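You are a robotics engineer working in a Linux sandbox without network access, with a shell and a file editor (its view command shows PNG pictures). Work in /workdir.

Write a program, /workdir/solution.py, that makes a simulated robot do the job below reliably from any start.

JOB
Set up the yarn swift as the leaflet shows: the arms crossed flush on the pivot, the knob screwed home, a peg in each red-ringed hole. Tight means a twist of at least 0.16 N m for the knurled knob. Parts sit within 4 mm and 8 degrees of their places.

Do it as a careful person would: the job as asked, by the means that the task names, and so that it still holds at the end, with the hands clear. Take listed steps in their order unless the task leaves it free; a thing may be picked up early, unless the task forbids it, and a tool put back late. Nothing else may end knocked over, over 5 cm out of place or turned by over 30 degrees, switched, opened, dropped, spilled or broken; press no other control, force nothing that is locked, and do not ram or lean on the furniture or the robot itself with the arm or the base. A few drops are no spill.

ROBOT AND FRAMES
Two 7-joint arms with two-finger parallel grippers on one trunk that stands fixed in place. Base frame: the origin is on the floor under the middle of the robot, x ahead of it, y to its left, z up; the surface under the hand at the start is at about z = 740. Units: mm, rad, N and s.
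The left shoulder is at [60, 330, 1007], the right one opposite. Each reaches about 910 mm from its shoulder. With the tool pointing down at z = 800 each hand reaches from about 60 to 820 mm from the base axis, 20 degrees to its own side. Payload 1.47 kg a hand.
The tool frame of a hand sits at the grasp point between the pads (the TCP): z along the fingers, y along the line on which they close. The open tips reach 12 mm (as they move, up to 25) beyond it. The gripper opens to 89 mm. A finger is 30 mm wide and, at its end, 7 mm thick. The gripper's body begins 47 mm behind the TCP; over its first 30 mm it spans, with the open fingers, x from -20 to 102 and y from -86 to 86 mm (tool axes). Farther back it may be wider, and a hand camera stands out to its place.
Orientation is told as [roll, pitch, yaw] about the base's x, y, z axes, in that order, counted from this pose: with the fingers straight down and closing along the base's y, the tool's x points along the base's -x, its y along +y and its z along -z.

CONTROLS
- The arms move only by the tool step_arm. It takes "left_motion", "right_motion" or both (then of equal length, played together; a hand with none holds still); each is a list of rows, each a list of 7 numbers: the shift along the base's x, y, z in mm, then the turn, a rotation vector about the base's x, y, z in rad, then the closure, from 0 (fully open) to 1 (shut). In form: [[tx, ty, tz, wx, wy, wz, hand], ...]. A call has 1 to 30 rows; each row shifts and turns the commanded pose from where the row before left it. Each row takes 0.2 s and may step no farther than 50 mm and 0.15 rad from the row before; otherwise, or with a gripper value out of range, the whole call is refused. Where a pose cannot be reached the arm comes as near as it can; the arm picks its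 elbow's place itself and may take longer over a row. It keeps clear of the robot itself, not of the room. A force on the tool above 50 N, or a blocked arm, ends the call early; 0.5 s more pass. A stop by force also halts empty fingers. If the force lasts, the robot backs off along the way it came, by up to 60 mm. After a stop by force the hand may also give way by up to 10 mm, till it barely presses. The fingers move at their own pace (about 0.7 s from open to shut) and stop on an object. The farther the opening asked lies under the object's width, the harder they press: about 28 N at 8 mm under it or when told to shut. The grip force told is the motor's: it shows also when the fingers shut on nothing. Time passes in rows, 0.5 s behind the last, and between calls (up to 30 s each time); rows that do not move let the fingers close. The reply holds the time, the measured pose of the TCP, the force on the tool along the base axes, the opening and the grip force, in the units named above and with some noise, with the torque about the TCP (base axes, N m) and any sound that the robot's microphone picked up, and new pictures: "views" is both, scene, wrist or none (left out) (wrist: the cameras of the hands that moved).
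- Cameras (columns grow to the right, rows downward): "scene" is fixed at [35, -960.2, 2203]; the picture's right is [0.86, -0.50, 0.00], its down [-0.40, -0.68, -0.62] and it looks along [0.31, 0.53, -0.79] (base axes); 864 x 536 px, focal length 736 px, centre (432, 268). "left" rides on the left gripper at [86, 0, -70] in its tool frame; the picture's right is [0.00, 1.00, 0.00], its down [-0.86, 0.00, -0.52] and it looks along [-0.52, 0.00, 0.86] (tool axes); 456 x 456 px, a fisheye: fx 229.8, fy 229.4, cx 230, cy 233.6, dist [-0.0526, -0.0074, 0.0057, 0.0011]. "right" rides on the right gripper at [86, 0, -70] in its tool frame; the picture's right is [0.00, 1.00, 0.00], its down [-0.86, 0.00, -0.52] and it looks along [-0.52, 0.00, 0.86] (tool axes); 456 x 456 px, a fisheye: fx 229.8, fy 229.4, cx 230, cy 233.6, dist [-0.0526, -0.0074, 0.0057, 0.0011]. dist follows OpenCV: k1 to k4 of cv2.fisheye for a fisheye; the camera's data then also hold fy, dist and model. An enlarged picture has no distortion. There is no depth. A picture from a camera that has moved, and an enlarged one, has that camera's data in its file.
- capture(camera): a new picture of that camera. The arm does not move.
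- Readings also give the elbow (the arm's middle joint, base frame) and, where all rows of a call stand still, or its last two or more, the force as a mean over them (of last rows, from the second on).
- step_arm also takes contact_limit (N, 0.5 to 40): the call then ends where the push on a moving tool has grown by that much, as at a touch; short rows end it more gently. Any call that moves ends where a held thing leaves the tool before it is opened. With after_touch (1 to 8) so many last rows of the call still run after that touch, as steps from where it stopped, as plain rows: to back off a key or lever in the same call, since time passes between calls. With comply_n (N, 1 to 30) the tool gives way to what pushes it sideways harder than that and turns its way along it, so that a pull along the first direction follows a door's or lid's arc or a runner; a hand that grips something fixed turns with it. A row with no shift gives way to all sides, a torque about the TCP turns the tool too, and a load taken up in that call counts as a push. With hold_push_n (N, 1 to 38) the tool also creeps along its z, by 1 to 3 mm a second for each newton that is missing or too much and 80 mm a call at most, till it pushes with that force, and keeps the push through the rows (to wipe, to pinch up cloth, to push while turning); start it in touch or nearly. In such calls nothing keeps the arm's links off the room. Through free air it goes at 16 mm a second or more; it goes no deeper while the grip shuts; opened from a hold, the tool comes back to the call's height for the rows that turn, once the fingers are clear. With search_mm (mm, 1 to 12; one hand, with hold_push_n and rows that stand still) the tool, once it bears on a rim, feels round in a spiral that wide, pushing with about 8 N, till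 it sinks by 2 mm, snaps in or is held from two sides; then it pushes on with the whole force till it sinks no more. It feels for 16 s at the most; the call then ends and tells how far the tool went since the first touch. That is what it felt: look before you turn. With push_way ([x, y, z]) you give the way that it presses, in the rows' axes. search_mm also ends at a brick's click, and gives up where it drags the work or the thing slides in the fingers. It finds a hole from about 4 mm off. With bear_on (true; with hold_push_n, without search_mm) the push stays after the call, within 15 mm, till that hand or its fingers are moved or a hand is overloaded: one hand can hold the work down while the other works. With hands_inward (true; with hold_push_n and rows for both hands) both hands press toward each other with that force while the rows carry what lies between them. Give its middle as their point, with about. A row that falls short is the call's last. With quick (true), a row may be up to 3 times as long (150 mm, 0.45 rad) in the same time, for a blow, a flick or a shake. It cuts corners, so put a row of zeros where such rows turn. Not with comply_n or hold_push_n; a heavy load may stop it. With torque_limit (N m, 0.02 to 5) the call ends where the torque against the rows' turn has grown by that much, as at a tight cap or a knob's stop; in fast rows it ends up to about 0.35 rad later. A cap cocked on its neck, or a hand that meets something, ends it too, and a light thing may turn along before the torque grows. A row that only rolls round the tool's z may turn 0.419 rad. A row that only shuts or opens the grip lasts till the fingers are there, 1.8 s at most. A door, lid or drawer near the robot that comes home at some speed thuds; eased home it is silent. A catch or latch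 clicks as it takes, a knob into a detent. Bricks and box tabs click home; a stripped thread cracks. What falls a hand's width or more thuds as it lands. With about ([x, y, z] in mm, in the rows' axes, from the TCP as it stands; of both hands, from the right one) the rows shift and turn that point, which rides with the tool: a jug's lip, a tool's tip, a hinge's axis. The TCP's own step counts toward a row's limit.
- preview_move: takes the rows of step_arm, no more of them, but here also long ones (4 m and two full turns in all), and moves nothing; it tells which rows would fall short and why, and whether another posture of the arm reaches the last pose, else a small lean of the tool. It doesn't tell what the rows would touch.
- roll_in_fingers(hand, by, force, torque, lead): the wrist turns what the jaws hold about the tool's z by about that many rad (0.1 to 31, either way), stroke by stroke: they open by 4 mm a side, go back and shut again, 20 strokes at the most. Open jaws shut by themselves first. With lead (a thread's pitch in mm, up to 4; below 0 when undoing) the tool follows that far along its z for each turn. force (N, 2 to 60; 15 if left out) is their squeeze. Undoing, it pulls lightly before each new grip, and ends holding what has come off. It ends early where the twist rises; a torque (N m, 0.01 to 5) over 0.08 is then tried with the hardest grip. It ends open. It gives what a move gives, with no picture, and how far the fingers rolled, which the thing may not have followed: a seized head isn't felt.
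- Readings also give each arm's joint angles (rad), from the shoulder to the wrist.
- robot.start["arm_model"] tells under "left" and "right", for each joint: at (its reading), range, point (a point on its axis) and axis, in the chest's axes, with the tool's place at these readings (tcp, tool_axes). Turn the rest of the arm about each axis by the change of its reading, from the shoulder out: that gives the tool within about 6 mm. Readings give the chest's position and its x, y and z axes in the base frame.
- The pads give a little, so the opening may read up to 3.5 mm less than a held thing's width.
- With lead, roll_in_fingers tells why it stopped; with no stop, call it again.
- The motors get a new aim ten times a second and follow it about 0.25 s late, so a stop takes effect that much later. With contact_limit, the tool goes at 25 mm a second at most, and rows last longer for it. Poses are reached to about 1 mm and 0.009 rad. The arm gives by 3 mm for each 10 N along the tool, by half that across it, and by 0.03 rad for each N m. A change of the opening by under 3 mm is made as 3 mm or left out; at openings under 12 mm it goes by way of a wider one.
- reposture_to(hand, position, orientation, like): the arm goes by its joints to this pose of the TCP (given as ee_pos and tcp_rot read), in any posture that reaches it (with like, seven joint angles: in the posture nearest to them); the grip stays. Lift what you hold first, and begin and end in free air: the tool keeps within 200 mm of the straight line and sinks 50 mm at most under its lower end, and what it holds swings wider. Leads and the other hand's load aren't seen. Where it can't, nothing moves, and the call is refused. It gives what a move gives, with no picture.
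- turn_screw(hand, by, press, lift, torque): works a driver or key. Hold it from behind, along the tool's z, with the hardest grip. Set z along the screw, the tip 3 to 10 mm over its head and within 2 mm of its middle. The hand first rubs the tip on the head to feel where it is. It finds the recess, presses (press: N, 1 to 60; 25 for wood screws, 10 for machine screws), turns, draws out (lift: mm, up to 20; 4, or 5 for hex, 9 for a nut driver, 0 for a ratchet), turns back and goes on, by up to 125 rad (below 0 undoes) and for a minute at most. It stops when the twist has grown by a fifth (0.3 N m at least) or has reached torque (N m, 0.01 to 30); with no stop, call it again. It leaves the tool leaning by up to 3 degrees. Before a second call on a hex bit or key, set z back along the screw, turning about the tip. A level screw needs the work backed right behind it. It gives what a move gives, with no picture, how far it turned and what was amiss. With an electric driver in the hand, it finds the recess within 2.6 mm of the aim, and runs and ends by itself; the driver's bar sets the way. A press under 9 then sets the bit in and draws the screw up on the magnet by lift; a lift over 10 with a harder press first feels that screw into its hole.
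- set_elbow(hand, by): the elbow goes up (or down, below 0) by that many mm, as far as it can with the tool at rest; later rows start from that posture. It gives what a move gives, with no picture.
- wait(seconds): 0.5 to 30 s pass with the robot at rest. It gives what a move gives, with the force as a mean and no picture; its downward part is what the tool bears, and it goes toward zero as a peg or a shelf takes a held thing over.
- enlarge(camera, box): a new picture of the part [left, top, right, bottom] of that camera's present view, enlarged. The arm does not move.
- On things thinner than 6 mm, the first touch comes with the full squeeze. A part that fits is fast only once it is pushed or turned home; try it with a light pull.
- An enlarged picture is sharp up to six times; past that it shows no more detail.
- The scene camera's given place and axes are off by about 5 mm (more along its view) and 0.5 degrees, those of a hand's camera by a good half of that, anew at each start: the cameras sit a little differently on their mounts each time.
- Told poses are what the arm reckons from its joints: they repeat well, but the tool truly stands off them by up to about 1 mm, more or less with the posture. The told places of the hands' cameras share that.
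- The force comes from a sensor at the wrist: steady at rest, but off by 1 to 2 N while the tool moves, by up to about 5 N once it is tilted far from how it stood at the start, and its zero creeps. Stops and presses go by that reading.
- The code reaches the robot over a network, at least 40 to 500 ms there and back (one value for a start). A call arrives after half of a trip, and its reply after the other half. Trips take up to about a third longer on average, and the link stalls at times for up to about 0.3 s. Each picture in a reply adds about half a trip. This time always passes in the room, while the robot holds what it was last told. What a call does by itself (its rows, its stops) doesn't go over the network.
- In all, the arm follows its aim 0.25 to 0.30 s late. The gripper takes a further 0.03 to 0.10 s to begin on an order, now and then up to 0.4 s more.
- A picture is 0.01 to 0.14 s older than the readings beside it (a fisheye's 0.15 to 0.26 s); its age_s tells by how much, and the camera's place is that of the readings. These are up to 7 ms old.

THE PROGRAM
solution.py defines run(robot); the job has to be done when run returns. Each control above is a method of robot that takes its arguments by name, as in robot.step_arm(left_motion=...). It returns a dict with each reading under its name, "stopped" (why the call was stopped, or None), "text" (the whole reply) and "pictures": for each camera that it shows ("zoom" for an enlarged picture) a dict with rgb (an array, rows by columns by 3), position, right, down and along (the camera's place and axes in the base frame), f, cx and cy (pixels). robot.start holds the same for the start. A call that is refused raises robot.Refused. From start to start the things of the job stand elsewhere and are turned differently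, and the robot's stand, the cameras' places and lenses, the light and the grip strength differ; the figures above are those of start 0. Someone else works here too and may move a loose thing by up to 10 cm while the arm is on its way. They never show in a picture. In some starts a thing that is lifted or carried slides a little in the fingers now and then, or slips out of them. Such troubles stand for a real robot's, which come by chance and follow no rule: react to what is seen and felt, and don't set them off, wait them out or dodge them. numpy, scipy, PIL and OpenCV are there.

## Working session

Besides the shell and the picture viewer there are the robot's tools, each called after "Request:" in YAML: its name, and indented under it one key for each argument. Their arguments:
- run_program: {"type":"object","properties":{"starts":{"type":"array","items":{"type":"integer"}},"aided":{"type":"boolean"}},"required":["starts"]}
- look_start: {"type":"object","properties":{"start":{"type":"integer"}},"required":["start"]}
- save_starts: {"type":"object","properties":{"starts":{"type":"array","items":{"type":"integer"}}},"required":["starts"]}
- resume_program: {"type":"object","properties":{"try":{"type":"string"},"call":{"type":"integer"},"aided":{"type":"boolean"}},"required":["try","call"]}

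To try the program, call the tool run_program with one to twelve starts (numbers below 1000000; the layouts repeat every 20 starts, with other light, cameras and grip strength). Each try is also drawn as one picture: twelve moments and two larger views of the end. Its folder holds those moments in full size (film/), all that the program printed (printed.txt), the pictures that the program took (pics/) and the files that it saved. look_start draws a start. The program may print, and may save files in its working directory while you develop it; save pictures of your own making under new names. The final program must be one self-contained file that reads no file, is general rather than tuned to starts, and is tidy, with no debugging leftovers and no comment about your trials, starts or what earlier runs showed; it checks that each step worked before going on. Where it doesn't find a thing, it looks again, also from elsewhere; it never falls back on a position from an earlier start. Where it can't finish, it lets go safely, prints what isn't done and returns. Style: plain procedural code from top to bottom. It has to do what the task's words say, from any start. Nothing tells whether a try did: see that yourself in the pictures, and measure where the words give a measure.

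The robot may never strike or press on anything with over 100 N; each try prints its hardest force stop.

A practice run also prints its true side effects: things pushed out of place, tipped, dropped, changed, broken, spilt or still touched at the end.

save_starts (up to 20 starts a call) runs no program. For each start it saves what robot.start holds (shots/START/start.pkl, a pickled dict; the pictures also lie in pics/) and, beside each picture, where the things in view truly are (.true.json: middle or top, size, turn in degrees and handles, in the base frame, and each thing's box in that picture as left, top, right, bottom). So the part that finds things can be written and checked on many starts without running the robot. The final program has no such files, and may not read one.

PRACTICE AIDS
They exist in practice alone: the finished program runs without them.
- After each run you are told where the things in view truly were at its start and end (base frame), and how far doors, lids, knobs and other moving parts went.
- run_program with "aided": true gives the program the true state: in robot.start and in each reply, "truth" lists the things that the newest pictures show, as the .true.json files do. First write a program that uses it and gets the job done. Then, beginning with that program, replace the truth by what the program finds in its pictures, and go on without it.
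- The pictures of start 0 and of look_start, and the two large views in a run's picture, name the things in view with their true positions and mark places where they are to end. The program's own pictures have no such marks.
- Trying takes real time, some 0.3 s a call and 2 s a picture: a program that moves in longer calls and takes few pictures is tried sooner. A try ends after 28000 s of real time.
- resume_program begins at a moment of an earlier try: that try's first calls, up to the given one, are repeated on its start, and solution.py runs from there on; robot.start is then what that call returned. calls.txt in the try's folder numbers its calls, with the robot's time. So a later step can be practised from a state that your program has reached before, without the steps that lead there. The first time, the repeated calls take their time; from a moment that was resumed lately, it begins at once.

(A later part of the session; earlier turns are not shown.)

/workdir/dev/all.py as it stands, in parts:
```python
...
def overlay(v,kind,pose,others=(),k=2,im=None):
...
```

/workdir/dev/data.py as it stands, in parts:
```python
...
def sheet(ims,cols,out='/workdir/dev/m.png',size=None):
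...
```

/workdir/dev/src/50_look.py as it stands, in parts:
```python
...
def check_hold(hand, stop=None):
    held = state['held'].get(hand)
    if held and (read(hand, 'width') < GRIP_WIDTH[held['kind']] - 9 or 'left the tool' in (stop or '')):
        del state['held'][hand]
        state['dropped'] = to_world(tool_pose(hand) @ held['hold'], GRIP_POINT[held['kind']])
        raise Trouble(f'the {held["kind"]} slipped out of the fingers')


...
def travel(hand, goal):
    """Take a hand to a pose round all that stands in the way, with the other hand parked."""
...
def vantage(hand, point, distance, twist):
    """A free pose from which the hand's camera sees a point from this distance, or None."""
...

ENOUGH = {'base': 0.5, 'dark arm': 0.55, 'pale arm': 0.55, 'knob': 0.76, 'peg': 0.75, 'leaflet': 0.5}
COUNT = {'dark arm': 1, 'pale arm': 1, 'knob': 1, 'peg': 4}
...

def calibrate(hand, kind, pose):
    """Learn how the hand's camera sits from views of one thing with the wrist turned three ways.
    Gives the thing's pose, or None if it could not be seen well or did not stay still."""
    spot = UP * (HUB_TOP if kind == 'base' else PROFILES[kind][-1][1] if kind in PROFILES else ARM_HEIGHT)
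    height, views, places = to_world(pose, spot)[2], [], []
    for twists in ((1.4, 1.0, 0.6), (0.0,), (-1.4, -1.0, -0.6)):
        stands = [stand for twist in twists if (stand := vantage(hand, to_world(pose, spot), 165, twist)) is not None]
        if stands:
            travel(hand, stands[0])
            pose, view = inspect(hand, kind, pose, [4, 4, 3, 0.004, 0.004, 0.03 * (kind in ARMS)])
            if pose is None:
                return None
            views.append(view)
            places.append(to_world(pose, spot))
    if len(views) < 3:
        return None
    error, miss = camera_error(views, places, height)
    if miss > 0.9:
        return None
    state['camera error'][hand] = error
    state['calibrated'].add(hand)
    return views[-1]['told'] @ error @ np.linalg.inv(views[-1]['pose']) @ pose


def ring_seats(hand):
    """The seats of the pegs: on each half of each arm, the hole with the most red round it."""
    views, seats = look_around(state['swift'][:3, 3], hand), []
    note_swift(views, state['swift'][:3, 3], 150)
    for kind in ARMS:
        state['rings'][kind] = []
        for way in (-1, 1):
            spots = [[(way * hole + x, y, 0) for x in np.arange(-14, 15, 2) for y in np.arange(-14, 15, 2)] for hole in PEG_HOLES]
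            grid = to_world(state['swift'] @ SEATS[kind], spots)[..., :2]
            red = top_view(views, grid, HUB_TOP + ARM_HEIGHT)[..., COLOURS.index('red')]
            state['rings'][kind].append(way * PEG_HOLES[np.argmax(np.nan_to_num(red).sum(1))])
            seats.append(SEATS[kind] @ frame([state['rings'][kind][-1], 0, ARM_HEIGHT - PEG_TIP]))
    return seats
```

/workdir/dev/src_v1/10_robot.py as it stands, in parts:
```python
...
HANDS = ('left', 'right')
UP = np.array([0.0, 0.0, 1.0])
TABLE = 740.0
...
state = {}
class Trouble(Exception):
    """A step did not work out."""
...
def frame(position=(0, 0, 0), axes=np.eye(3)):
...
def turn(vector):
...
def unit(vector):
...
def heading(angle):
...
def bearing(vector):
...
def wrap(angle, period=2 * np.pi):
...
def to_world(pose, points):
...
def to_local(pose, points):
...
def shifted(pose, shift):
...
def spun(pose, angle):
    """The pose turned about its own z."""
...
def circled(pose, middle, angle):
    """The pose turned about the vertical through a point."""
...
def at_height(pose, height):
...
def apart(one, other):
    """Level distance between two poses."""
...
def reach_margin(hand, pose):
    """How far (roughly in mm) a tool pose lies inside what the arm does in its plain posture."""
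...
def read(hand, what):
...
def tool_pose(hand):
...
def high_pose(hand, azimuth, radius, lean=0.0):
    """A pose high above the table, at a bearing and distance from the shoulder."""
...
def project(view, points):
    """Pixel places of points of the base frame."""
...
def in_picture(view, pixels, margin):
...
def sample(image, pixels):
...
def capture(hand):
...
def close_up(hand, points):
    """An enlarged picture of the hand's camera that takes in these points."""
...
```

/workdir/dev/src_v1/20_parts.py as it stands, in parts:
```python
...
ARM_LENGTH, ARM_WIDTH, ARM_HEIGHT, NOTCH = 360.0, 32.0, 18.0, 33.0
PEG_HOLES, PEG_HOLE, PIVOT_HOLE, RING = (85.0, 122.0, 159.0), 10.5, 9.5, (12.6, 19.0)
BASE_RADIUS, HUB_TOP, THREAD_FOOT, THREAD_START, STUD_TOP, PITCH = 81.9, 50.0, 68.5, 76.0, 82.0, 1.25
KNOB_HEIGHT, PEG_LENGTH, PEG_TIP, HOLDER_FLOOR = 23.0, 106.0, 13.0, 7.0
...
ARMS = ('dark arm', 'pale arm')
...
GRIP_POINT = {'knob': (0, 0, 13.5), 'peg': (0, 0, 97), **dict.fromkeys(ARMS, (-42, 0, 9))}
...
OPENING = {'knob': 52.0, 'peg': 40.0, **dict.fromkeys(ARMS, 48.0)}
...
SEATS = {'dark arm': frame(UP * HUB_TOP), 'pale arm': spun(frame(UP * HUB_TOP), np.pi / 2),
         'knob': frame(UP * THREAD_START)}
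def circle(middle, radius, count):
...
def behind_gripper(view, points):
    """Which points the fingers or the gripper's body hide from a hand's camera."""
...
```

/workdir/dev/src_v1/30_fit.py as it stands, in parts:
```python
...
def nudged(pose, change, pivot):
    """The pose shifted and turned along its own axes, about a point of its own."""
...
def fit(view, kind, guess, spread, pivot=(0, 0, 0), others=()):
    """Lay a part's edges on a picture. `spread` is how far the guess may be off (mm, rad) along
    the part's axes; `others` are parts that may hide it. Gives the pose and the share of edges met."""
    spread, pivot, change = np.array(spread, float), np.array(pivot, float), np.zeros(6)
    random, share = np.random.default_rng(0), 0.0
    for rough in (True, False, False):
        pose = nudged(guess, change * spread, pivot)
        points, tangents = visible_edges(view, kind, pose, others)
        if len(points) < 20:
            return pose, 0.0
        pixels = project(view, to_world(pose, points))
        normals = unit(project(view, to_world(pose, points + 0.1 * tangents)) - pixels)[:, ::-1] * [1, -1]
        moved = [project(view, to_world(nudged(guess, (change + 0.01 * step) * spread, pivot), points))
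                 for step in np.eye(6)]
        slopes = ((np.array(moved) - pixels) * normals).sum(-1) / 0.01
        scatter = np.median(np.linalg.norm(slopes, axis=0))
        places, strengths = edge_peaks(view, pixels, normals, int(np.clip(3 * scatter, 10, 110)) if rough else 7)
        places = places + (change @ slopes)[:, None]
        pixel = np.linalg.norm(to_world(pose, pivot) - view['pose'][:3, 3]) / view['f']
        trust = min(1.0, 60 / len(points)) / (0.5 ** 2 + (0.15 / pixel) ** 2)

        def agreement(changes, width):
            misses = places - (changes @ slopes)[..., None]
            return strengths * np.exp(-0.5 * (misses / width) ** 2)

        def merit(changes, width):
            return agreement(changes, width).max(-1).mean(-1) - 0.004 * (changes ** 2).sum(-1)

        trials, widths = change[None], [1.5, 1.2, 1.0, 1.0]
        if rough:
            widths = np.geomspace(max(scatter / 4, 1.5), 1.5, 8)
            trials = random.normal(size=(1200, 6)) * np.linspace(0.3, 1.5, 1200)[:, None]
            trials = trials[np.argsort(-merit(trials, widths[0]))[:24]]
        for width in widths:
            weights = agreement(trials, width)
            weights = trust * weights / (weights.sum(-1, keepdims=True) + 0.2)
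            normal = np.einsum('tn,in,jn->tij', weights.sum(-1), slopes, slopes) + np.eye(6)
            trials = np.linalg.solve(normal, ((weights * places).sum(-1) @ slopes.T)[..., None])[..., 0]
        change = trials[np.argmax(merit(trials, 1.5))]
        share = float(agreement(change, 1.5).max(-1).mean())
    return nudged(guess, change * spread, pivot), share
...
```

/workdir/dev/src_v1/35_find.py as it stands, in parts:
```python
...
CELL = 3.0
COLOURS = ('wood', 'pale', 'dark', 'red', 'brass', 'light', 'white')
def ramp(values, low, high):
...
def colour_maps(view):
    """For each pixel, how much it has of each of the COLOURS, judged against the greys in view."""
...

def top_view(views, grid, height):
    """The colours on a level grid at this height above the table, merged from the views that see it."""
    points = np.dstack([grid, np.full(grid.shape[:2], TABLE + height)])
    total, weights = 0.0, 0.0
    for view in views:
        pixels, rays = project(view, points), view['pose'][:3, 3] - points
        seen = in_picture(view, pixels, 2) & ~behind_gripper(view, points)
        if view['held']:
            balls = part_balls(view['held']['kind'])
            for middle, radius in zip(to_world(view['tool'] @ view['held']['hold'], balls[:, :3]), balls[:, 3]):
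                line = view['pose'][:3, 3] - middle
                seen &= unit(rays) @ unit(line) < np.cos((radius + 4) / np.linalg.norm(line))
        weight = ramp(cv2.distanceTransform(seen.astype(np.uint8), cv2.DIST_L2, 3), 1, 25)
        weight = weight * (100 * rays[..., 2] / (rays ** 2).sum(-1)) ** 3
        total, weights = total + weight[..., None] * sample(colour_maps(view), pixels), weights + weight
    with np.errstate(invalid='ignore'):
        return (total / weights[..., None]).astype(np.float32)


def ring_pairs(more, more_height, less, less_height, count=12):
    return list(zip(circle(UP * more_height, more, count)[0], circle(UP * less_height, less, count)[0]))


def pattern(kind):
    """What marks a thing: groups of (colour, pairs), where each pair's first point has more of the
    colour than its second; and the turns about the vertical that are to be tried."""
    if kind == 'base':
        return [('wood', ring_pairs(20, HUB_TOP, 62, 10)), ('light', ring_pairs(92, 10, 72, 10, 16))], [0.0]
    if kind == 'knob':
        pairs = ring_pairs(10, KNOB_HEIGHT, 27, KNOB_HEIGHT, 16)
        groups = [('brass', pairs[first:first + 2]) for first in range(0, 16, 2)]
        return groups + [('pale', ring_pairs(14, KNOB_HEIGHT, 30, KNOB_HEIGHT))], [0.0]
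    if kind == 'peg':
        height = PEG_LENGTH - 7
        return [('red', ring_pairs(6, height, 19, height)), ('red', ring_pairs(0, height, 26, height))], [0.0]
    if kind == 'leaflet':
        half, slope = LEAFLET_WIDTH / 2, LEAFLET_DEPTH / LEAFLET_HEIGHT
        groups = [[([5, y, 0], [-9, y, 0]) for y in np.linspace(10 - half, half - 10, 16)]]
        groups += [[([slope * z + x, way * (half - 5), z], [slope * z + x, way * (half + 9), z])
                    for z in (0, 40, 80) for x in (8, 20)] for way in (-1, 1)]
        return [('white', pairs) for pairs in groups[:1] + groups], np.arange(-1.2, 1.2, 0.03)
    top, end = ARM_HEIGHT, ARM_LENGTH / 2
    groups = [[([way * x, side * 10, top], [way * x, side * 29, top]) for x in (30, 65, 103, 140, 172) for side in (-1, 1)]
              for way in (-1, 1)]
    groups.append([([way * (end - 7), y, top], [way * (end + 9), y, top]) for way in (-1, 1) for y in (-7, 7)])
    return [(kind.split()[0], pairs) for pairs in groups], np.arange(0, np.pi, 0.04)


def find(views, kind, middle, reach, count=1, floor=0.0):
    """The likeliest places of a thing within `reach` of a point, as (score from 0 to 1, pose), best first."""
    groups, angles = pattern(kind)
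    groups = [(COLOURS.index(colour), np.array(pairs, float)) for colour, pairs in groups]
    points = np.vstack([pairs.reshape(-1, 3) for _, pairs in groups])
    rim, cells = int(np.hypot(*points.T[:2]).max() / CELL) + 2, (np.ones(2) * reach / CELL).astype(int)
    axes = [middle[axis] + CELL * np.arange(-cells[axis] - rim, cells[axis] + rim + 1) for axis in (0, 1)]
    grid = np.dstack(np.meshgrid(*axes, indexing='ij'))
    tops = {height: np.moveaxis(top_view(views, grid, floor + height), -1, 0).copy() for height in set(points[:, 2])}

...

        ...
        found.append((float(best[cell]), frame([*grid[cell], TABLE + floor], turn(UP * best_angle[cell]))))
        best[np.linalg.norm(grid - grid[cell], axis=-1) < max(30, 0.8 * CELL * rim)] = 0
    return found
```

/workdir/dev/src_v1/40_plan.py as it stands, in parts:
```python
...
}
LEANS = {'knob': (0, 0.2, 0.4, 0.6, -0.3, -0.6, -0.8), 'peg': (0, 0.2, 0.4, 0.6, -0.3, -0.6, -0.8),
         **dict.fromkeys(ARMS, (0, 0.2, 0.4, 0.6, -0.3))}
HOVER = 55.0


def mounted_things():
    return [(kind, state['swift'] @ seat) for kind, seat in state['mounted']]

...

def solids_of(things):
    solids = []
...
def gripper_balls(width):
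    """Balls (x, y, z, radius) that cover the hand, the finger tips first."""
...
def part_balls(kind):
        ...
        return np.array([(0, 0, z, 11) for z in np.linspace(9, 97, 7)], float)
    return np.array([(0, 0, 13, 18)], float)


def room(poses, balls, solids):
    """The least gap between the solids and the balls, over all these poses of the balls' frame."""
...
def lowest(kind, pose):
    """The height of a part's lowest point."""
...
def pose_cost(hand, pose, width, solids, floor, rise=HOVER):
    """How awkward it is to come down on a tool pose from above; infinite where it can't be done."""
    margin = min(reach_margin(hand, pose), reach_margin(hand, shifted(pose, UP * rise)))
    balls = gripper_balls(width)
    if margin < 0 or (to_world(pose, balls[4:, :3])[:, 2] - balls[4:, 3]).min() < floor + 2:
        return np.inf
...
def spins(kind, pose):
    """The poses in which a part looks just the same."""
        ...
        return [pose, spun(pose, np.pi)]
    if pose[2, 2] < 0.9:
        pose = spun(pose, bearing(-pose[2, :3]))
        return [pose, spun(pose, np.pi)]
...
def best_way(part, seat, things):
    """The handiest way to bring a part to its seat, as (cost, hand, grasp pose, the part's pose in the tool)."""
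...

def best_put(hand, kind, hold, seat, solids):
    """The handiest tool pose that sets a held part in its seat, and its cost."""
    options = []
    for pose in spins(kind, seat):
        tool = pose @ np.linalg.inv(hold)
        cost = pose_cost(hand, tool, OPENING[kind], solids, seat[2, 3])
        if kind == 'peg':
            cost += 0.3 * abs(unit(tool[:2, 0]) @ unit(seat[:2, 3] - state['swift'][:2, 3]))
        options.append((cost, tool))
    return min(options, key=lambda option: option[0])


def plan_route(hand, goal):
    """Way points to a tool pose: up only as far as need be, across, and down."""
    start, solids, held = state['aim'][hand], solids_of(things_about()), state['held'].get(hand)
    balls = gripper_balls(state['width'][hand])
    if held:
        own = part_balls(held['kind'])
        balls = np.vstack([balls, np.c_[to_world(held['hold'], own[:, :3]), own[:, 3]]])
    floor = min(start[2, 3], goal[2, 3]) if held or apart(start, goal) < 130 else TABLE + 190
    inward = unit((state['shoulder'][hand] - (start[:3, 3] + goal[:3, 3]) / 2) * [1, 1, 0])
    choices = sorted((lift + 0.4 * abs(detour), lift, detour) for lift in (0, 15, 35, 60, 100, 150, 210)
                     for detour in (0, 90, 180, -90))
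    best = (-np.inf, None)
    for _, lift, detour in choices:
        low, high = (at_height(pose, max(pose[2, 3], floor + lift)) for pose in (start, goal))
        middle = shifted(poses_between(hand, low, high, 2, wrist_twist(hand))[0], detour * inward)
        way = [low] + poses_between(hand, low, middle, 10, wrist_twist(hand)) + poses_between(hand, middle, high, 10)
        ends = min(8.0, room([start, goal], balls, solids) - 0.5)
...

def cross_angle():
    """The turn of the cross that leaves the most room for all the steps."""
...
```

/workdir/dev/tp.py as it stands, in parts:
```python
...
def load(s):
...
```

```bash
cd /workdir && grep -v -e steer -e ' stop ' runs/017_start2/log.txt | cut -c1-150 | head -90; for s in 0 3 9; do echo == $s; grep -e 'lower' -e 'find' runs/017_start$s/log.txt | cut -c1-120 | tail -n +7; done
```

```text
42s  find base views to 10 [(0.98, 464, 4)]
42s  find dark arm views to 10 [(0.9, 530, 259), (0.36, 320, -161), (0.34, 371, 820), (0.3, 527, 844), (0.3, 227, 733)]
42s  find pale arm views to 10 [(0.96, 497, 166), (0.47, 536, 769), (0.34, 200, 76), (0.31, 617, 622), (0.28, 374, -497)]
42s  find knob views to 10 [(0.93, 644, -209), (0.75, 347, 133), (0.64, 647, 196), (0.58, 731, -623), (0.47, 305, -161)]
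42s  find peg views to 10 [(0.99, 443, -245), (0.99, 356, -185), (0.98, 398, -215), (0.98, 314, -155), (0.56, 578, 844)]
42s  find leaflet views to 10 [(1.0, 686, 694), (0.79, 737, -8), (0.32, 947, 394)]
56s  fit 0 base  0.86 d [-4.38, -3.54, 3.45] [-0.19, -0.1, 0.0] at [459.71, 0.3, 743.45]
59s  fit 1 base  0.88 d [3.52, -1.27, 0.19] [0.08, 0.34, -0.0] at [462.93, -0.9, 743.65]
63s  fit 2 base  0.85 d [-0.33, -3.62, -0.14] [0.29, -0.01, 0.0] at [462.61, -4.28, 743.53]
63s calibrate right base True [-0.31, 0.53, 4.48]
75s  fit 3 base  0.86 d [-1.47, -0.94, -5.73] [-0.14, 0.18, 0.0] at [459.01, -3.16, 734.27]
78s  fit 4 base  0.85 d [0.09, 1.77, -0.13] [0.3, 0.08, 0.0] at [459.03, -1.13, 734.14]
82s  fit 5 base  0.89 d [1.91, -0.02, 0.5] [0.04, -0.29, 0.0] at [461.2, -1.11, 734.63]
82s calibrate left base True [0.19, 1.73, -5.53]
82s cross 105.0
90s  fit 6 dark arm  0.95 d [-0.29, -0.09, -0.07] [0.01, 0.12, -0.66] at [529.67, 258.89, 739.93]
98s fetched dark arm left w 31.9 lean -0.0 twist 0.24
102s  fit 7 dark arm held 0.94 d [0.66, -0.57, -0.1] [0.05, 0.02, 0.17] at [522.75, 14.26, 835.93]
102s  fit 8 base  0.92 d [-0.56, 0.12, 0.3] [-0.07, -0.22, -0.0] at [460.41, -2.54, 740.3]
117s  lower True at [-0.13, -0.44, -0.34] F [-0.4, -0.3, 2.7]
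121s  fit 9 dark arm  0.89 d [-0.29, 0.35, -0.26] [0.02, -0.39, 0.35] at [460.11, -2.79, 789.74]
121s sits dark arm True
137s  fit 10 pale arm  0.89 d [0.17, 2.92, -0.46] [-0.0, 0.03, -0.97] at [497.42, 163.11, 739.54]
146s fetched pale arm right w 31.9 lean -0.0 twist 2.52
152s  fit 11 pale arm held 0.9 d [-0.83, 0.0, -0.75] [0.01, 1.45, -0.55] at [442.97, 58.77, 833.31]
152s  fit 12 dark arm  0.08 d [-1.92, -0.57, 1.26] [0.09, 0.23, 0.62] at [461.44, -4.32, 791.26]
159s  find dark arm views to 12 [(0.82, 358, 0)]
163s  fit 13 pale arm held 0.9 d [-0.06, -0.01, -0.1] [-0.05, -0.05, 0.04] at [352.75, 65.26, 835.9]
163s  fit 14 dark arm  0.85 d [-2.98, -2.12, 0.14] [-0.3, 0.2, 0.07] at [360.83, -2.42, 790.14]
174s  lower False at [-0.01, 0.16, 8.26] F [-0.4, -0.6, 0.9]
182s  lower True at [-0.21, 0.16, -0.54] F [0.3, -0.1, 0.9]
186s  fit 15 pale arm  0.94 d [0.56, -0.35, -0.21] [0.06, -0.0, -0.32] at [360.53, -2.28, 789.79]
186s sits pale arm True
190s  fit 16 knob  0.72 d [0.34, -2.07, 0.47] [0.04, -0.06, 0.0] at [645.71, -210.21, 740.47]
198s fetched knob right w 33.9 lean 0.0 twist 0.58
201s  fit 17 knob held 0.78 d [0.02, 0.62, 0.33] [0.02, 0.2, 0.0] at [346.66, -19.68, 858.4]
201s  fit 18 base  0.82 d [-0.28, 1.62, 0.24] [0.3, 0.22, -0.0] at [359.27, -3.18, 740.24]
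212s  lower True at [0.69, 0.66, 0.76] F [0.7, 1.1, -1.6]
215s  fit 19 knob  0.69 d [0.64, -0.87, 0.59] [0.12, -0.01, 0.0] at [360.06, -2.49, 816.59]
215s sits knob True
217s  fit 20 knob  0.7 d [0.95, 0.72, 4.05] [0.05, 0.07, 0.0] at [360.19, -2.45, 816.55]
344s  fit 21 knob  0.71 d [0.0, -0.11, 0.91] [0.08, -0.05, 0.0] at [359.36, -3.16, 809.41]
344s sits knob True
351s  find dark arm views to 14 [(0.85, 359, -6)]
355s  fit 22 peg  0.53 d [0.29, -4.67, 1.88] [0.0, -0.18, -0.0] at [441.13, -249.31, 748.88]
363s  find peg views to 16 [(1.0, 356, -191), (1.0, 398, -218), (1.0, 440, -251), (0.99, 314, -158), (0.74, 389, -131)]
366s  fit 23 peg  0.85 d [-0.85, -0.88, 0.43] [0.0, 0.41, -0.0] at [313.21, -159.47, 747.44]
376s fetched peg right w 21.5 lean -0.01 twist -0.07
381s  fit 24 peg held 0.88 d [0.42, 0.5, 0.06] [-0.26, -0.14, 0.0] at [341.71, 116.06, 828.9]
381s  fit 25 dark arm  0.89 d [4.01, 0.72, 0.42] [-0.11, -0.04, 0.46] at [359.28, -2.15, 790.33]
391s  lower True at [0.45, 0.81, -2.22] F [-0.3, -0.1, 1.9]
395s  fit 26 peg  0.89 d [0.35, 2.38, -0.08] [0.42, -0.12, 0.0] at [346.96, 119.82, 794.92]
395s sits peg True
399s  fit 27 peg  0.89 d [0.29, 1.6, 0.2] [0.12, 0.28, -0.0] at [440.79, -249.42, 747.21]
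407s fetched peg right w 21.5 lean -0.01 twist -0.73
413s  fit 28 peg held 0.86 d [-0.03, -0.42, 0.05] [0.19, -0.1, -0.0] at [237.56, -20.38, 828.06]
413s  fit 29 pale arm  0.93 d [-0.44, 0.37, 0.41] [0.21, -0.03, -0.36] at [359.89, -3.27, 790.34]
423s  lower True at [0.02, -0.03, -1.85] F [-0.3, 0.3, 1.5]
426s  fit 30 peg  0.84 d [-0.31, -0.2, 0.28] [0.21, -0.01, 0.0] at [238.49, -12.18, 795.29]
426s sits peg True
430s  fit 31 peg  0.85 d [-0.3, -1.64, 0.2] [0.03, 0.36, -0.0] at [397.64, -219.75, 747.2]
437s fetched peg right w 21.5 lean -0.01 twist -0.05
441s  fit 32 peg held 0.87 d [-0.08, 0.32, -0.11] [-0.12, -0.51, 0.0] at [482.45, -3.65, 828.8]
441s  fit 33 pale arm  0.92 d [-0.27, -2.38, 0.16] [0.14, -0.17, 0.14] at [359.95, -1.4, 790.52]
453s  lower True at [-0.23, 0.45, -1.57] F [-0.1, 0.6, 2.0]
457s  fit 34 peg  0.83 d [0.11, -0.13, -0.05] [0.3, 0.02, 0.0] at [481.42, 7.12, 794.96]
457s sits peg True
457s TROUBLE in fetch no loose peg was found
457s unt('peg', seat)
    ~~~~~^^^^^^^^^^^^^
  File "solution.py", line 1096, in mount
    hand = fetch(kind, seat)
  File "solution.py", line 1241, in g
    r = f(*a, **k)
  File "solution.py", line 980, in fetch
    raise Trouble(f'no loose {kind} was found')
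<run_path>.Trouble: no loose peg was found

457s Traceback (most recent call last):
  File "solution.py", line 1269, in run
    _run(robot)
    ~~~~^^^^^^^
  File "solution.py", line 1224, in run
    mount('peg', seat)
    ~~~~~^^^^^^^^^^^^^
  File "solution.py", line 1096, in mount
    hand = fetch(kind, seat)
  File "solution.py", line 1241, in g
    r = f(*a, **k)
  File "solution.py", line 980, in fetch
== 0
111s  lower True at [-0.0, -0.31, -0.81] F [0.0, -0.1, 1.9]
146s  lower True at [0.33, 0.06, 1.34] F [0.1, -0.1, 0.4]
179s  lower True at [-0.42, 0.03, 0.63] F [-0.5, 0.7, -0.2]
315s  find dark arm views to 12 [(0.97, 557, -120)]
341s  lower True at [0.46, 0.29, -2.66] F [-0.5, 0.1, 3.2]
372s  lower True at [-0.12, 0.98, -1.9] F [-0.2, 0.3, 0.7]
398s  lower False at [0.52, -0.87, 10.91] F [0.1, 0.3, 1.1]
406s  lower True at [-0.38, 0.13, -1.59] F [0.2, 0.0, 0.8]
431s  lower True at [0.34, 0.28, -2.75] F [-0.1, 0.2, 0.8]
== 3
118s  lower False at [0.63, 0.22, 17.8] F [0.1, -0.1, 0.4]
129s  lower True at [-0.07, -0.38, -0.3] F [0.2, -0.2, 1.0]
168s  lower True at [-0.26, -0.18, 0.78] F [0.7, -0.3, -0.2]
194s  lower True at [-0.05, -0.46, 0.81] F [-0.7, -0.2, -0.2]
326s  find dark arm views to 12 [(0.99, 337, 68)]
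359s  lower True at [0.21, 0.71, -1.59] F [0.8, 0.0, 0.9]
389s  lower True at [-0.31, 0.7, -1.88] F [0.5, 0.2, 1.1]
417s  lower True at [0.16, -0.71, -2.26] F [0.6, 0.1, 0.8]
441s  lower True at [0.54, 0.65, -1.49] F [0.7, -0.2, 1.0]
== 9
122s  lower True at [0.09, -0.18, -0.26] F [0.3, 0.1, 0.4]
162s  lower True at [0.42, 0.43, -0.4] F [-0.3, 0.0, 1.1]
185s  find knob views to 12 [(0.94, 350, -173), (0.74, 539, -272), (0.62, 482, -275), (0.46, 428, -284), (0.34, 554, -39
220s  lower True at [1.15, -0.22, 0.83] F [-0.7, 0.2, 0.2]
355s  find dark arm views to 14 [(0.98, 540, -70)]
388s  lower True at [0.41, 0.12, -2.25] F [-0.2, 0.3, 2.9]
421s  lower True at [0.68, 1.15, -1.55] F [0.3, -0.1, 1.2]
446s  lower True at [0.0, -0.41, -0.78] F [0.6, -0.2, 0.8]
472s  lower True at [0.59, -0.89, -2.31] F [0.4, -0.1, 1.2]
```

```bash
cd /workdir && grep -e ' fit' runs/017_start9/log.txt | awk '$5+0<0.75 && $5!="" || 1' | grep knob | cut -c1-140; cd dev && python - <<'EOF'
from all import *
import pickle
ims=[]
for run,i in (('017_start2',22),('017_start9',14),('017_start2',19)):
    G=pickle.load(open(f'/workdir/runs/{run}/log.pkl','rb')); f=G['fits'][i]; v=dict(f['view']); v['rgb']=v['rgb'].astype(np.float32)
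    print(f['kind'],f['share'],v['rgb'].shape); ims.append(overlay(v,f['kind'],f['pose'],f['others']))
sheet(ims,3,size=500)
EOF
```

```text
169s  fit 14 knob  0.26 d [4.5, -7.68, -0.2] [-0.02, 0.02, -0.0] at [348.59, -174.73, 739.8]
198s  fit 15 knob  0.72 d [2.38, 0.86, 0.75] [-0.02, -0.04, 0.0] at [347.61, -173.86, 740.75]
211s  fit 16 knob held 0.77 d [0.77, -0.75, -0.15] [-0.06, -0.01, -0.0] at [524.99, -58.49, 858.29]
224s  fit 18 knob  0.77 d [0.48, -0.68, 0.63] [0.12, 0.01, -0.0] at [541.33, -70.55, 816.63]
225s  fit 19 knob  0.72 d [0.84, -0.71, 4.16] [-0.04, -0.01, 0.0] at [541.37, -71.15, 816.66]
348s  fit 20 knob  0.65 d [0.79, -0.46, 0.59] [-0.01, -0.06, 0.0] at [541.43, -70.19, 809.09]
peg 0.5277653353970594 (456, 456, 3)
knob 0.26213276313013006 (456, 456, 3)
knob 0.6881734314023247 (456, 456, 3)
```

View /workdir/dev/m.png

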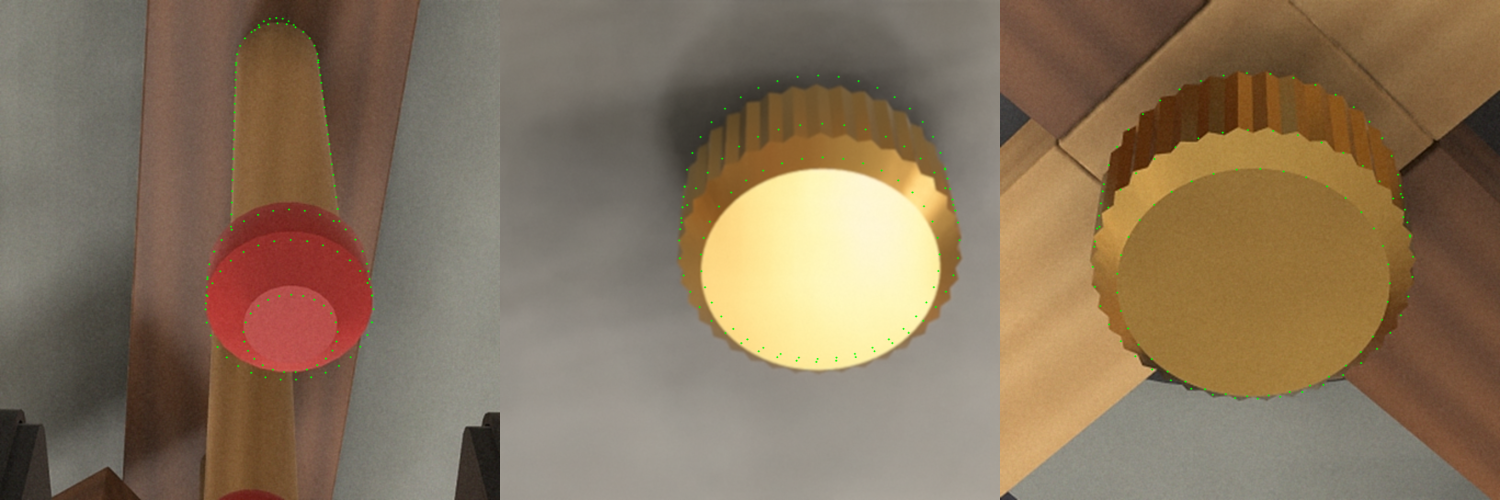

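```bash
cd /workdir && cat > dev/tfit.py <<'EOF'
from all import *
import pickle,sys,time
rng=np.random.default_rng(1); res={}; t0=time.time(); n=0
for run in sys.argv[2:]:
    G=pickle.load(open(glob.glob(f'/workdir/runs/{run}*')[0]+'/log.pkl','rb'))
    for i,f in enumerate(G['fits']):
        if f['share']<0.65 or i%2: continue
        v=dict(f['view']); v['rgb']=v['rgb'].astype(np.float32); state['rings']=f['rings']; piv=np.array(f['pivot'],float)
        d=rng.normal(size=6)*np.array(f['spread'])*[1,1,.5,.5,.5,.7]*float(sys.argv[1])
        p,s=fit(v,f['kind'],nudged(f['pose'],d,piv),f['spread'],f['pivot'],f['others']); n+=1
        e=np.linalg.norm((to_world(p,piv)-to_world(f['pose'],piv))[:2])
        res.setdefault(f['kind'],[]).append((e,s,f['share']))
for k,r in res.items():
    r=np.array(r); bad=(r[:,1]<r[:,2]-0.08)
    print(k,len(r),'bad',bad.sum(),'shares of bad',r[bad,1],'err of bad',r[bad,0],'max err good',r[~bad,0].max().round(2))
print((time.time()-t0)/n,'s per fit')
EOF
cd dev && python tfit.py 1.5 016_start1 017_start0 017_start2 017_start3 017_start9 && cd .. && python - <<'EOF'
p='dev/src/30_fit.py'; s=open(p).read()
s=s.replace("for rough in (True, False, False):","for search in (1.0, 0.4, 0.15, 0, 0):")
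s=s.replace("scatter = np.median(np.linalg.norm(slopes, axis=0))","scatter = search * np.median(np.linalg.norm(slopes, axis=0))")
s=s.replace("int(np.clip(3 * scatter, 10, 110)) if rough else 7)","int(np.clip(3 * scatter, 7, 140)))")
s=s.replace("        if rough:\n","        if search:\n")
s=s.replace("trials = random.normal(size=(1200, 6)) * np.linspace(0.3, 1.5, 1200)[:, None]\n            trials = trials[np.argsort(-merit(trials, widths[0]))[:24]]",
"trials = change + search * random.normal(size=(1000, 6)) * np.linspace(0.3, 1.6, 1000)[:, None]\n            trials = np.vstack([change, trials[np.argsort(-merit(trials, widths[0]))[:24]]])")
open(p,'w').write(s)
EOF
cd dev && python tfit.py 1.5 016_start1 017_start0 017_start2 017_start3 017_start9
```

```text
base 24 bad 2 shares of bad [0.24 0.2 ] err of bad [17.12  9.11] max err good 0.16
dark arm 16 bad 1 shares of bad [0.6] err of bad [4.2] max err good 0.12
pale arm 11 bad 1 shares of bad [0.53] err of bad [20.68] max err good 0.43
knob 10 bad 1 shares of bad [0.52] err of bad [3.06] max err good 0.14
peg 26 bad 5 shares of bad [0.22 0.51 0.51 0.18 0.55] err of bad [16.34  0.17  0.54 16.21  1.68] max err good 0.18
0.03704653389152439 s per fit
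base 24 bad 2 shares of bad [0.23 0.27] err of bad [17.3   9.89] max err good 0.06
dark arm 16 bad 0 shares of bad [] err of bad [] max err good 0.12
pale arm 11 bad 1 shares of bad [0.53] err of bad [20.68] max err good 0.42
knob 10 bad 0 shares of bad [] err of bad [] max err good 0.16
peg 26 bad 3 shares of bad [0.21 0.19 0.55] err of bad [16.2  16.31  1.8 ] max err good 0.18
0.07363216082255046 s per fit
```

```bash
cd /workdir
python - <<'EOF'
p='dev/src/35_find.py'; s=open(p).read()
old=s[s.index("def top_view"):s.index("def ring_pairs")]
new='''def uncovered(view, things, height):
    """A mask of the picture, 0 where the held part or known things hide the level at this height."""
    mask = np.ones(view['rgb'].shape[:2], np.float32)
    held = [(view['held']['kind'], view['tool'] @ view['held']['hold'])] if view['held'] else []
    for kind, pose in held + list(things):
        balls = part_balls(kind)
        for middle, radius in zip(to_world(pose, balls[:, :3]), balls[:, 3]):
            if middle[2] + 0.7 * radius > TABLE + height:
                size = view['f'] * (radius + 4) / np.linalg.norm(middle - view['pose'][:3, 3])
                cv2.circle(mask, project(view, middle).round().astype(int).tolist(), int(size) + 1, 0.0, -1)
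    return mask


def top_view(views, grid, height, things=()):
    """The colours on a level grid at this height above the table, merged from the views that see it."""
    points = np.dstack([grid, np.full(grid.shape[:2], TABLE + height)])
    total, weights = 0.0, 0.0
    for view in views:
        pixels, rays = project(view, points), view['pose'][:3, 3] - points
        seen = in_picture(view, pixels, 2) & ~behind_gripper(view, points)
        weight = ramp(cv2.distanceTransform(seen.astype(np.uint8), cv2.DIST_L2, 3), 1, 25)
        weight = weight * (100 * rays[..., 2] / (rays ** 2).sum(-1)) ** 3
        free = sample(uncovered(view, things, height), pixels)
        total = total + (weight * free)[..., None] * sample(colour_maps(view), pixels)
        weights = weights + weight * (free + 1e-3)
    with np.errstate(invalid='ignore'):
        return (total / weights[..., None]).astype(np.float32)


'''
s=s.replace(old,new)
s=s.replace("""    if kind == 'leaflet':
""","""    if kind == 'lying peg':
        shaft = [[([x, 0, 11], [x, side * 17, 11]) for x in (25, 42, 59, 76)] for side in (-1, 1)]
        groups = [('red', ring_pairs(5, 11, 20, 11)), ('red', ring_pairs(0, 11, 26, 11))]
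        return groups + [('wood', pairs) for pairs in shaft], np.arange(0, 2 * np.pi, 0.07)
    if kind == 'leaflet':
""")
s=s.replace("def find(views, kind, middle, reach, count=1, floor=0.0):","def find(views, kind, middle, reach, count=1, floor=0.0, things=()):")
s=s.replace('''as (score from 0 to 1, pose), best first."""''','''as (score from 0 to 1, pose), best first.
    It rests `floor` above the table; `things` are known already and are not to be taken for it."""''')
s=s.replace("    tops = {height: np.moveaxis(top_view(views, grid, floor + height), -1, 0).copy() for height in set(points[:, 2])}",
"    tops = {height: np.moveaxis(top_view(views, grid, floor + height, things), -1, 0).copy()\n            for height in set(points[:, 2])}")
s=s.replace("< max(30, 0.8 * CELL * rim)] = 0","< (200 if kind == 'leaflet' else 30)] = 0")
open(p,'w').write(s)

p='dev/src/40_plan.py'; s=open(p).read()
s=s.replace("""LEANS = {'knob': (0, 0.2, 0.4, 0.6, -0.3, -0.6, -0.8), 'peg': (0, 0.2, 0.4, 0.6, -0.3, -0.6, -0.8),
         **dict.fromkeys(ARMS, (0, 0.2, 0.4, 0.6, -0.3))}
""","""
# The leans of the tool against a part's own upright; the large ones are for parts that have fallen over.
LEANS = {**dict.fromkeys(ARMS, (0, 0.2, -0.3, 0.4, 0.6, 0.8)),
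         **dict.fromkeys(('knob', 'peg'), (0, 0.2, -0.3, 0.4, 0.6, -0.6, 0.8, -0.8, -0.95, -np.pi / 2, -2.35))}
""")
s=s.replace("""    return np.array([(0, 0, 13, 18)], float)
""","""    return np.array([(0, 0, 13, 18) if kind == 'knob' else (0, 0, 32, 34)], float)
""")
s=s.replace("""    margin = min(reach_margin(hand, pose), reach_margin(hand, shifted(pose, UP * rise)))
    balls = gripper_balls(width)
""","""    if pose[2, 2] > -0.5:
        return np.inf
    margin = min(reach_margin(hand, pose), reach_margin(hand, shifted(pose, UP * rise)))
    balls = gripper_balls(width)
""")
s=s.replace("    if pose[2, 2] < 0.9:\n","    if abs(pose[2, 2]) < 0.9:\n")
old=s[s.index("def best_put"):s.index("def plan_route")]
new='''def best_put(hand, kind, hold, seat, solids):
    """The handiest tool pose that sets a held part in its seat, and its cost."""
    options = []
    for pose in spins(kind, seat):
        tool = pose @ np.linalg.inv(hold)
        cost = pose_cost(hand, tool, OPENING[kind], solids, lowest(kind, seat))
        if kind == 'peg':
            cost += 0.3 * abs(unit(tool[:2, 0]) @ unit(seat[:2, 3] - state['swift'][:2, 3]))
        options.append((cost, tool))
    return min(options, key=lambda option: option[0])


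def cross_room(swift, kinds, without=None):
    """The gap between these arms, seated on a swift, and the things round it."""
    around = [(part['kind'], part['pose']) for part in state['loose'] if part is not without] + state['scenery']
    return room([swift @ SEATS[kind] for kind in kinds], part_balls(ARMS[0]), solids_of(around))


def plan_step(kind, seat, swift):
    """The handiest way to bring a loose part of this kind to a seat on the swift, and that part."""
    options = [((np.inf, None, None, None), None)]
    for part in loose_parts(kind):
        if kind not in ARMS or cross_room(swift, [kind], part) > -2:
            options.append((best_way(part, swift @ seat, things_about(part, swift)), part))
    return min(options, key=lambda option: option[0][0])


'''
s=s.replace(old,new)
old=s[s.index("def mounted_things"):s.index("def solids_of")]
new='''def loose_parts(kind):
    return [part for part in state['loose'] if part['kind'] == kind]


def mounted_things(swift=None):
    return [(kind, (state['swift'] if swift is None else swift) @ seat) for kind, seat in state['mounted']]


def things_about(without=None, swift=None):
    """Everything known to stand on the table, as (kind, pose)."""
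    loose = [(part['kind'], part['pose']) for part in state['loose'] if part is not without]
    return mounted_things(swift) + loose + state['scenery']


'''
s=s.replace(old,new)
old=s[s.index("def cross_angle"):]
new='''def roomiest_cross():
    """The swift, turned so that its cross will leave the most room for all the steps."""
    best = (np.inf, state['swift'])
    for angle in np.arange(0, np.pi, np.pi / 24):
        swift = spun(state['swift'], angle)
        cost = 30 / (max(cross_room(swift, ARMS), 0) + 0.3)
        for index, kind in enumerate(ARMS + ('knob',)):
            arms = [(arm, swift @ SEATS[arm]) for arm in ARMS[:index]]
            for part in loose_parts(kind):
                things = [thing for thing in things_about(part) if thing[0] not in ARMS[:index]] + arms
                cost += min(best_way(part, swift @ SEATS[kind], things)[0], 20) if cost < best[0] else 0
        best = min(best, (cost, swift), key=lambda option: option[0])
    return best[1]


def helpful_spin(kind, seat):
    """An angle by which the mounted cross can be spun so that a step becomes possible, or None."""
    arms, options = [arm for arm in ARMS if is_mounted(arm)], []
    for way in (-1, 1) if arms else ():
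        least = min(4.0, cross_room(state['swift'], arms) - 1)
        for angle in way * np.arange(0.15, np.pi, 0.15):
            swift = spun(state['swift'], angle)
            if cross_room(swift, arms) < least:
                break
            cost = plan_step(kind, seat, swift)[0][0]
            if np.isfinite(cost):
                options.append((cost + abs(angle), angle))
    return min(options)[1] if options else None


def resting_places(kind, pose):
    """Free poses on the table for a part, the nearest first. A turned part that is not upright is laid on its side."""
    if kind not in ARMS and pose[2, 2] < 0.9:
        axes = turn([0, np.pi / 2 - 0.037 * (kind == 'peg'), 0])
    else:
        axes = turn(UP * bearing(pose[:3, 0]))
    rest = frame(-axes @ GRIP_POINT[kind], axes)
    rest = shifted(rest, UP * (TABLE - lowest(kind, rest)))
    solids, (low, high) = solids_of(things_about()), state['field']
    spots = [np.array([x, y, 0]) for x in np.arange(low[0], high[0], 45) for y in np.arange(low[1], high[1], 45)]
    for spot in sorted(spots, key=lambda spot: np.linalg.norm(spot - pose[:3, 3])):
        for angle in (0, 0.8, -0.8, 1.6, -1.6, 2.4, -2.4, np.pi)[:1 if axes[2, 2] > 0.9 and kind not in ARMS else 8]:
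            place = shifted(circled(rest, np.zeros(3), angle), spot)
            if room([place], part_balls(kind), solids) > 30:
                yield place
'''
s=s.replace(old,new)
open(p,'w').write(s)

p='dev/src/50_look.py'; s=open(p).read()
s=s.replace("""        del state['held'][hand]
        state['dropped'] = to_world(tool_pose(hand) @ held['hold'], GRIP_POINT[held['kind']])
""","""        del state['held'][hand]
""")
old=s[s.index("ENOUGH = {"):s.index("def calibrate")]
new='''# The least scores of a thing in wide views, and the least share of its edges in a close-up.
ENOUGH = {'base': 0.5, 'dark arm': 0.5, 'pale arm': 0.55, 'knob': 0.6, 'peg': 0.78, 'lying peg': 0.5, 'leaflet': 0.5}
GOOD_FIT = {'base': 0.62, 'dark arm': 0.68, 'pale arm': 0.68, 'knob': 0.55, 'peg': 0.65}
COUNT = {'dark arm': 1, 'pale arm': 1, 'peg': 4, 'knob': 1}

# How a part may be found, and on what height above the table: the usual way first.
LOOKS = {'knob': [('knob', 0), ('knob', 15), ('knob', 72)],
         'peg': [('peg', HOLDER_FLOOR), ('peg', 55), ('lying peg', 0), ('lying peg', 15), ('lying peg', 68)],
         **{kind: [(kind, floor) for floor in (0, 25, HUB_TOP, 68)] for kind in ARMS}}
LYING_PEG = frame([97, 0, 7.4], turn([0, 0.037 - np.pi / 2, 0]))


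def is_mounted(kind):
    return any(kind == other for other, _ in state['mounted'])


def missing(kind):
    return COUNT[kind] - len(loose_parts(kind)) - sum(kind == other for other, _ in state['mounted'])


def note_swift(views, middle, reach):
    """Find the base, or the cross on it, in wide views. Tells whether it was found."""
    kind, floor = ('dark arm', HUB_TOP) if is_mounted('dark arm') else ('base', 0.0)
    score, pose = find(views, kind, middle, reach, floor=floor)[0]
    if score < ENOUGH[kind]:
        return False
    angle = bearing(state['swift'][:3, 0])
    angle += wrap(bearing(pose[:3, 0]) - angle, np.pi) * (kind != 'base')
    state['swift'] = frame([*pose[:2, 3], TABLE], turn(UP * angle))
    return True


def note_parts(views, kind, middle, reach):
    """Find the missing parts of a kind in wide views: standing as usual, or else in any way."""
    while missing(kind):
        known, options = [thing for thing in things_about() if thing[0] not in ('holder', 'leaflet')], []
        for look, floor in LOOKS[kind]:
            area = (state['swift'][:2, 3], 190) if floor > 20 else (middle, reach)
            for score, pose in find(views, look, *area, 3, floor, known):
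                score -= 0.15 * sum(np.linalg.norm(pose[:3, 3] - place) < 20 for place in state['false leads'])
                options += [(score, look, floor, pose)] * (score > ENOUGH[look])
            if options and options[0][0] > 0.9:
                break
        if not options:
            return
        _, look, floor, pose = max(options, key=lambda option: option[0])
        state['loose'].append({'kind': kind, 'pose': pose @ LYING_PEG if look == 'lying peg' else pose,
                               'lead': pose[:3, 3], 'usual': (look, floor) == LOOKS[kind][0]})


def note_holder():
    """The pegs' holder lies round those that stand as usual; it is kept until they show that it has moved."""
    places = [part['pose'] for part in loose_parts('peg') if part['usual']]
    known = [pose for kind, pose in state['scenery'] if kind == 'holder']
    if any(all(apart(place, pose) > 15 for pose in known) for place in places):
        state['scenery'] = [thing for thing in state['scenery'] if thing[0] != 'holder']
        state['scenery'] += [('holder', place) for place in places]


def survey(views):
    """Sweep both cameras high over the table, adding to the views, and find everything anew."""
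    middle, reach = [560, 100], [420, 750]
    for radius, lean in ((400, 0.4), (470, 0.5), (330, 0.1)):
        for hand, side in zip(HANDS, (1, -1)):
            for azimuth in side * np.linspace(0.6, -0.6, 5):
                travel(hand, high_pose(hand, azimuth, radius, lean))
                views.append(capture(hand))
        if not note_swift(views, middle, reach):
            continue
        state['loose'] = []
        for kind in COUNT:
            note_parts(views, kind, middle, reach)
        if not any(missing(kind) for kind in COUNT):
            break
    if not note_swift(views, state['swift'][:2, 3], 30):
        raise Trouble('the base was not found')
    state['scenery'] = [thing for thing in state['scenery'] if thing[0] != 'leaflet']
    state['scenery'] += [('leaflet', pose) for score, pose in find(views, 'leaflet', middle, reach, 3)
                         if score > ENOUGH['leaflet']]
    note_holder()


def look_around(point, hand):
    """Wide views of a place from two sides."""
    point, views = np.array([*point[:2], TABLE]), []
    for twists in ((0.8, 0.4), (-0.8, -0.4, 0.0)):
        poses = [pose for twist in twists if (pose := vantage(hand, point, 350, twist)) is not None]
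        if poses:
            travel(hand, poses[0])
            views.append(capture(hand))
    return views


def find_swift_again(hand):
    views = look_around(state['swift'][:3, 3], hand)
    if not (views and note_swift(views, state['swift'][:3, 3], 150)):
        raise Trouble('the swift was not found again')
    return views


def best_fit(view, kind, guesses, pivot, others=()):
    """The best pose from fitting several (guess, spread), or None where none meets enough edges."""
    fits = [fit(view, kind, guess, spread, pivot, others) + (spread,) for guess, spread in guesses]
    pose, share, spread = max(fits, key=lambda option: option[1])
    if share < 0.8:
        pose, share = max((pose, share), fit(view, kind, pose, spread, pivot, others), key=lambda option: option[1])
    return pose if share > GOOD_FIT[kind] else None


def inspect(hand, kind, pose, spread, spot=None, also=()):
    """Measure a resting thing in a close-up of one spot of it; `also` are further (guess, spread).
    Gives its pose or None, and the view."""
    if spot is None:
        spot = UP * {'base': HUB_TOP, 'knob': 15, 'peg': 80}.get(kind, ARM_HEIGHT)
    half = np.array({'base': (48, 48, 30), 'knob': (26, 26, 10), 'peg': (18, 18, 35)}.get(kind, (42, 30, 0))) + 15 * bool(also)
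    corners = [spot + half * (x, y, z) for x, y in ((1, 0), (-1, 0), (0, 1), (0, -1)) for z in (-1, 1)]
    view = close_up(hand, to_world(pose, corners))
    others = [(other, place) for other, place in mounted_things() if other != kind and other != 'peg']
    if view['held']:
        others.append((view['held']['kind'], view['tool'] @ view['held']['hold']))
    return best_fit(view, kind, [(pose, spread), *also], spot, others), view


def fallen_poses(kind, pose):
    """Further (guess, spread) for a part that may have fallen and come to rest in some odd way."""
    if kind in ARMS:
        return [(pose @ frame([x, 0, 0], turn([0, pitch, 0])), [8, 5, 8, 0.08, 0.06, 0.05])
                for x in (-15, 0, 15) for pitch in (-0.25, -0.12, 0, 0.12, 0.25)]
    if kind == 'peg':
        head = np.array(GRIP_POINT[kind])
        return [(nudged(pose, np.array([0, 0, 0, 0, pitch, 0]), head), [6, 5, 5, 0.06, 0.08, 0])
                for pitch in (-0.3, -0.15, 0, 0.15, 0.3)]
    attitudes = [np.eye(3), turn([np.pi, 0, 0])] + [turn(heading(angle) * np.pi / 2) for angle in np.arange(12) * np.pi / 6]
    poses = [frame(to_world(pose, GRIP_POINT[kind]) - axes @ GRIP_POINT[kind], axes) for axes in attitudes]
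    return [(shifted(other, UP * (lowest(kind, pose) - lowest(kind, other))), [5, 5, 5, 0.15, 0.15, 0]) for other in poses]


def inspect_hold(hand):
    """Measure how the part sits in the fingers. Tells whether it could be made out."""
    held = state['held'][hand]
    kind, pose = held['kind'], tool_pose(hand) @ held['hold']
    spots = {'knob': [(x, y, 12) for x in (-27, 27) for y in (-22, 22)],
             'peg': [(x, 0, z) for x in (-16, 16) for z in (-4, PEG_LENGTH)]}.get(kind, [(-25, 0, 18), (60, 0, 18)])
    view = close_up(hand, to_world(pose, spots))
    pose = spun(pose, 0 if kind in ARMS else bearing(to_local(frame(axes=pose[:3, :3]), view['tool'][:3, 1])) - np.pi / 2)
    for slack, pitches in ((1, [0]), (2.5, [0, -0.15, 0.15]), (3, [-0.5, -0.3, 0.3, 0.5])):
        spread = [2.5 * slack, 0.7, 2 * slack, 0.007 * slack, 0.03 * slack, 0.01 * (kind in ARMS)]
        guesses = [(nudged(pose, np.array([0, 0, 0, 0, pitch, 0]), np.array(GRIP_POINT[kind])), spread) for pitch in pitches]
        found = best_fit(view, kind, guesses, GRIP_POINT[kind])
        if found is not None:
            held['hold'] = np.linalg.inv(view['tool']) @ found
            return True
    return False


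'''
s=s.replace(old,new)
old=s[s.index("def ring_seats"):]
new='''def ring_seats():
    """The seats of the pegs: on each half of each arm, the hole with the most red round it."""
    views, seats, rings = find_swift_again(state['busy']), [], {kind: [] for kind in ARMS}
    patch = np.array([(x, y, 0) for x in np.arange(-14, 15, 2) for y in np.arange(-14, 15, 2)])
    for kind in ARMS:
        for way in (-1, 1):
            grid = to_world(state['swift'] @ SEATS[kind], [patch + (way * hole, 0, 0) for hole in PEG_HOLES])
            red = np.nan_to_num(top_view(views, grid[..., :2], HUB_TOP + ARM_HEIGHT)[..., COLOURS.index('red')]).sum(1)
            if red.max() < 1.5 * np.median(red) + 5:
                raise Trouble('the red rings could not be made out')
            rings[kind].append(way * PEG_HOLES[np.argmax(red)])
            seats.append(SEATS[kind] @ frame([rings[kind][-1], 0, ARM_HEIGHT - PEG_TIP]))
    state['rings'] = rings
    return seats
'''
s=s.replace(old,new)
open(p,'w').write(s)
EOF
python - <<'EOF'
import pickle,numpy as np,glob,sys
sys.path.insert(0,'/workdir/dev')
from all import *
for run in ('016_start1','017_start0','017_start2','017_start3','017_start9'):
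    G=pickle.load(open(f'/workdir/runs/{run}/log.pkl','rb'))
    line=[l for l in G['lines'] if 'find dark arm views' in l][-1]; n=int(line.split('views to ')[1].split()[0])
    views=[dict(v,rgb=v['rgb'].astype(np.float32)) for v in G['finds'][n-2:n]]
    f=[f for f in G['fits'] if f['kind']=='knob'][-1]
    sc,sw=find(views,'dark arm',f['pose'][:3,3],30,floor=50)[0]; sw=at_height(sw,740)
    patch = np.array([(x, y, 0) for x in np.arange(-14, 15, 2) for y in np.arange(-14, 15, 2)])
    out=[]
    for kind in ARMS:
        for way in (-1,1):
            grid = to_world(sw @ SEATS[kind], [patch + (way * hole, 0, 0) for hole in PEG_HOLES])
            out.append(np.nan_to_num(top_view(views, grid[..., :2], 68)[..., 3]).sum(1).round(0))
    print(run,round(sc,2),*out)
EOF
```

```text
016_start1 0.88 [ 0. 60.  0.] [ 1. 50.  0.] [ 0. 14.  0.] [ 0. 11.  0.]
017_start0 0.97 [ 1. 73.  1.] [ 0. 67.  0.] [ 0. 14.  0.] [0. 8. 0.]
017_start2 0.85 [ 0. 68.  2.] [ 1. 52.  1.] [ 0. 13.  0.] [0. 7. 0.]
017_start3 0.99 [ 0. 61.  0.] [ 0. 63.  0.] [0. 4. 0.] [0. 2. 0.]
017_start9 0.98 [ 0. 66.  0.] [ 0. 65.  0.] [0. 3. 0.] [0. 4. 0.]
```

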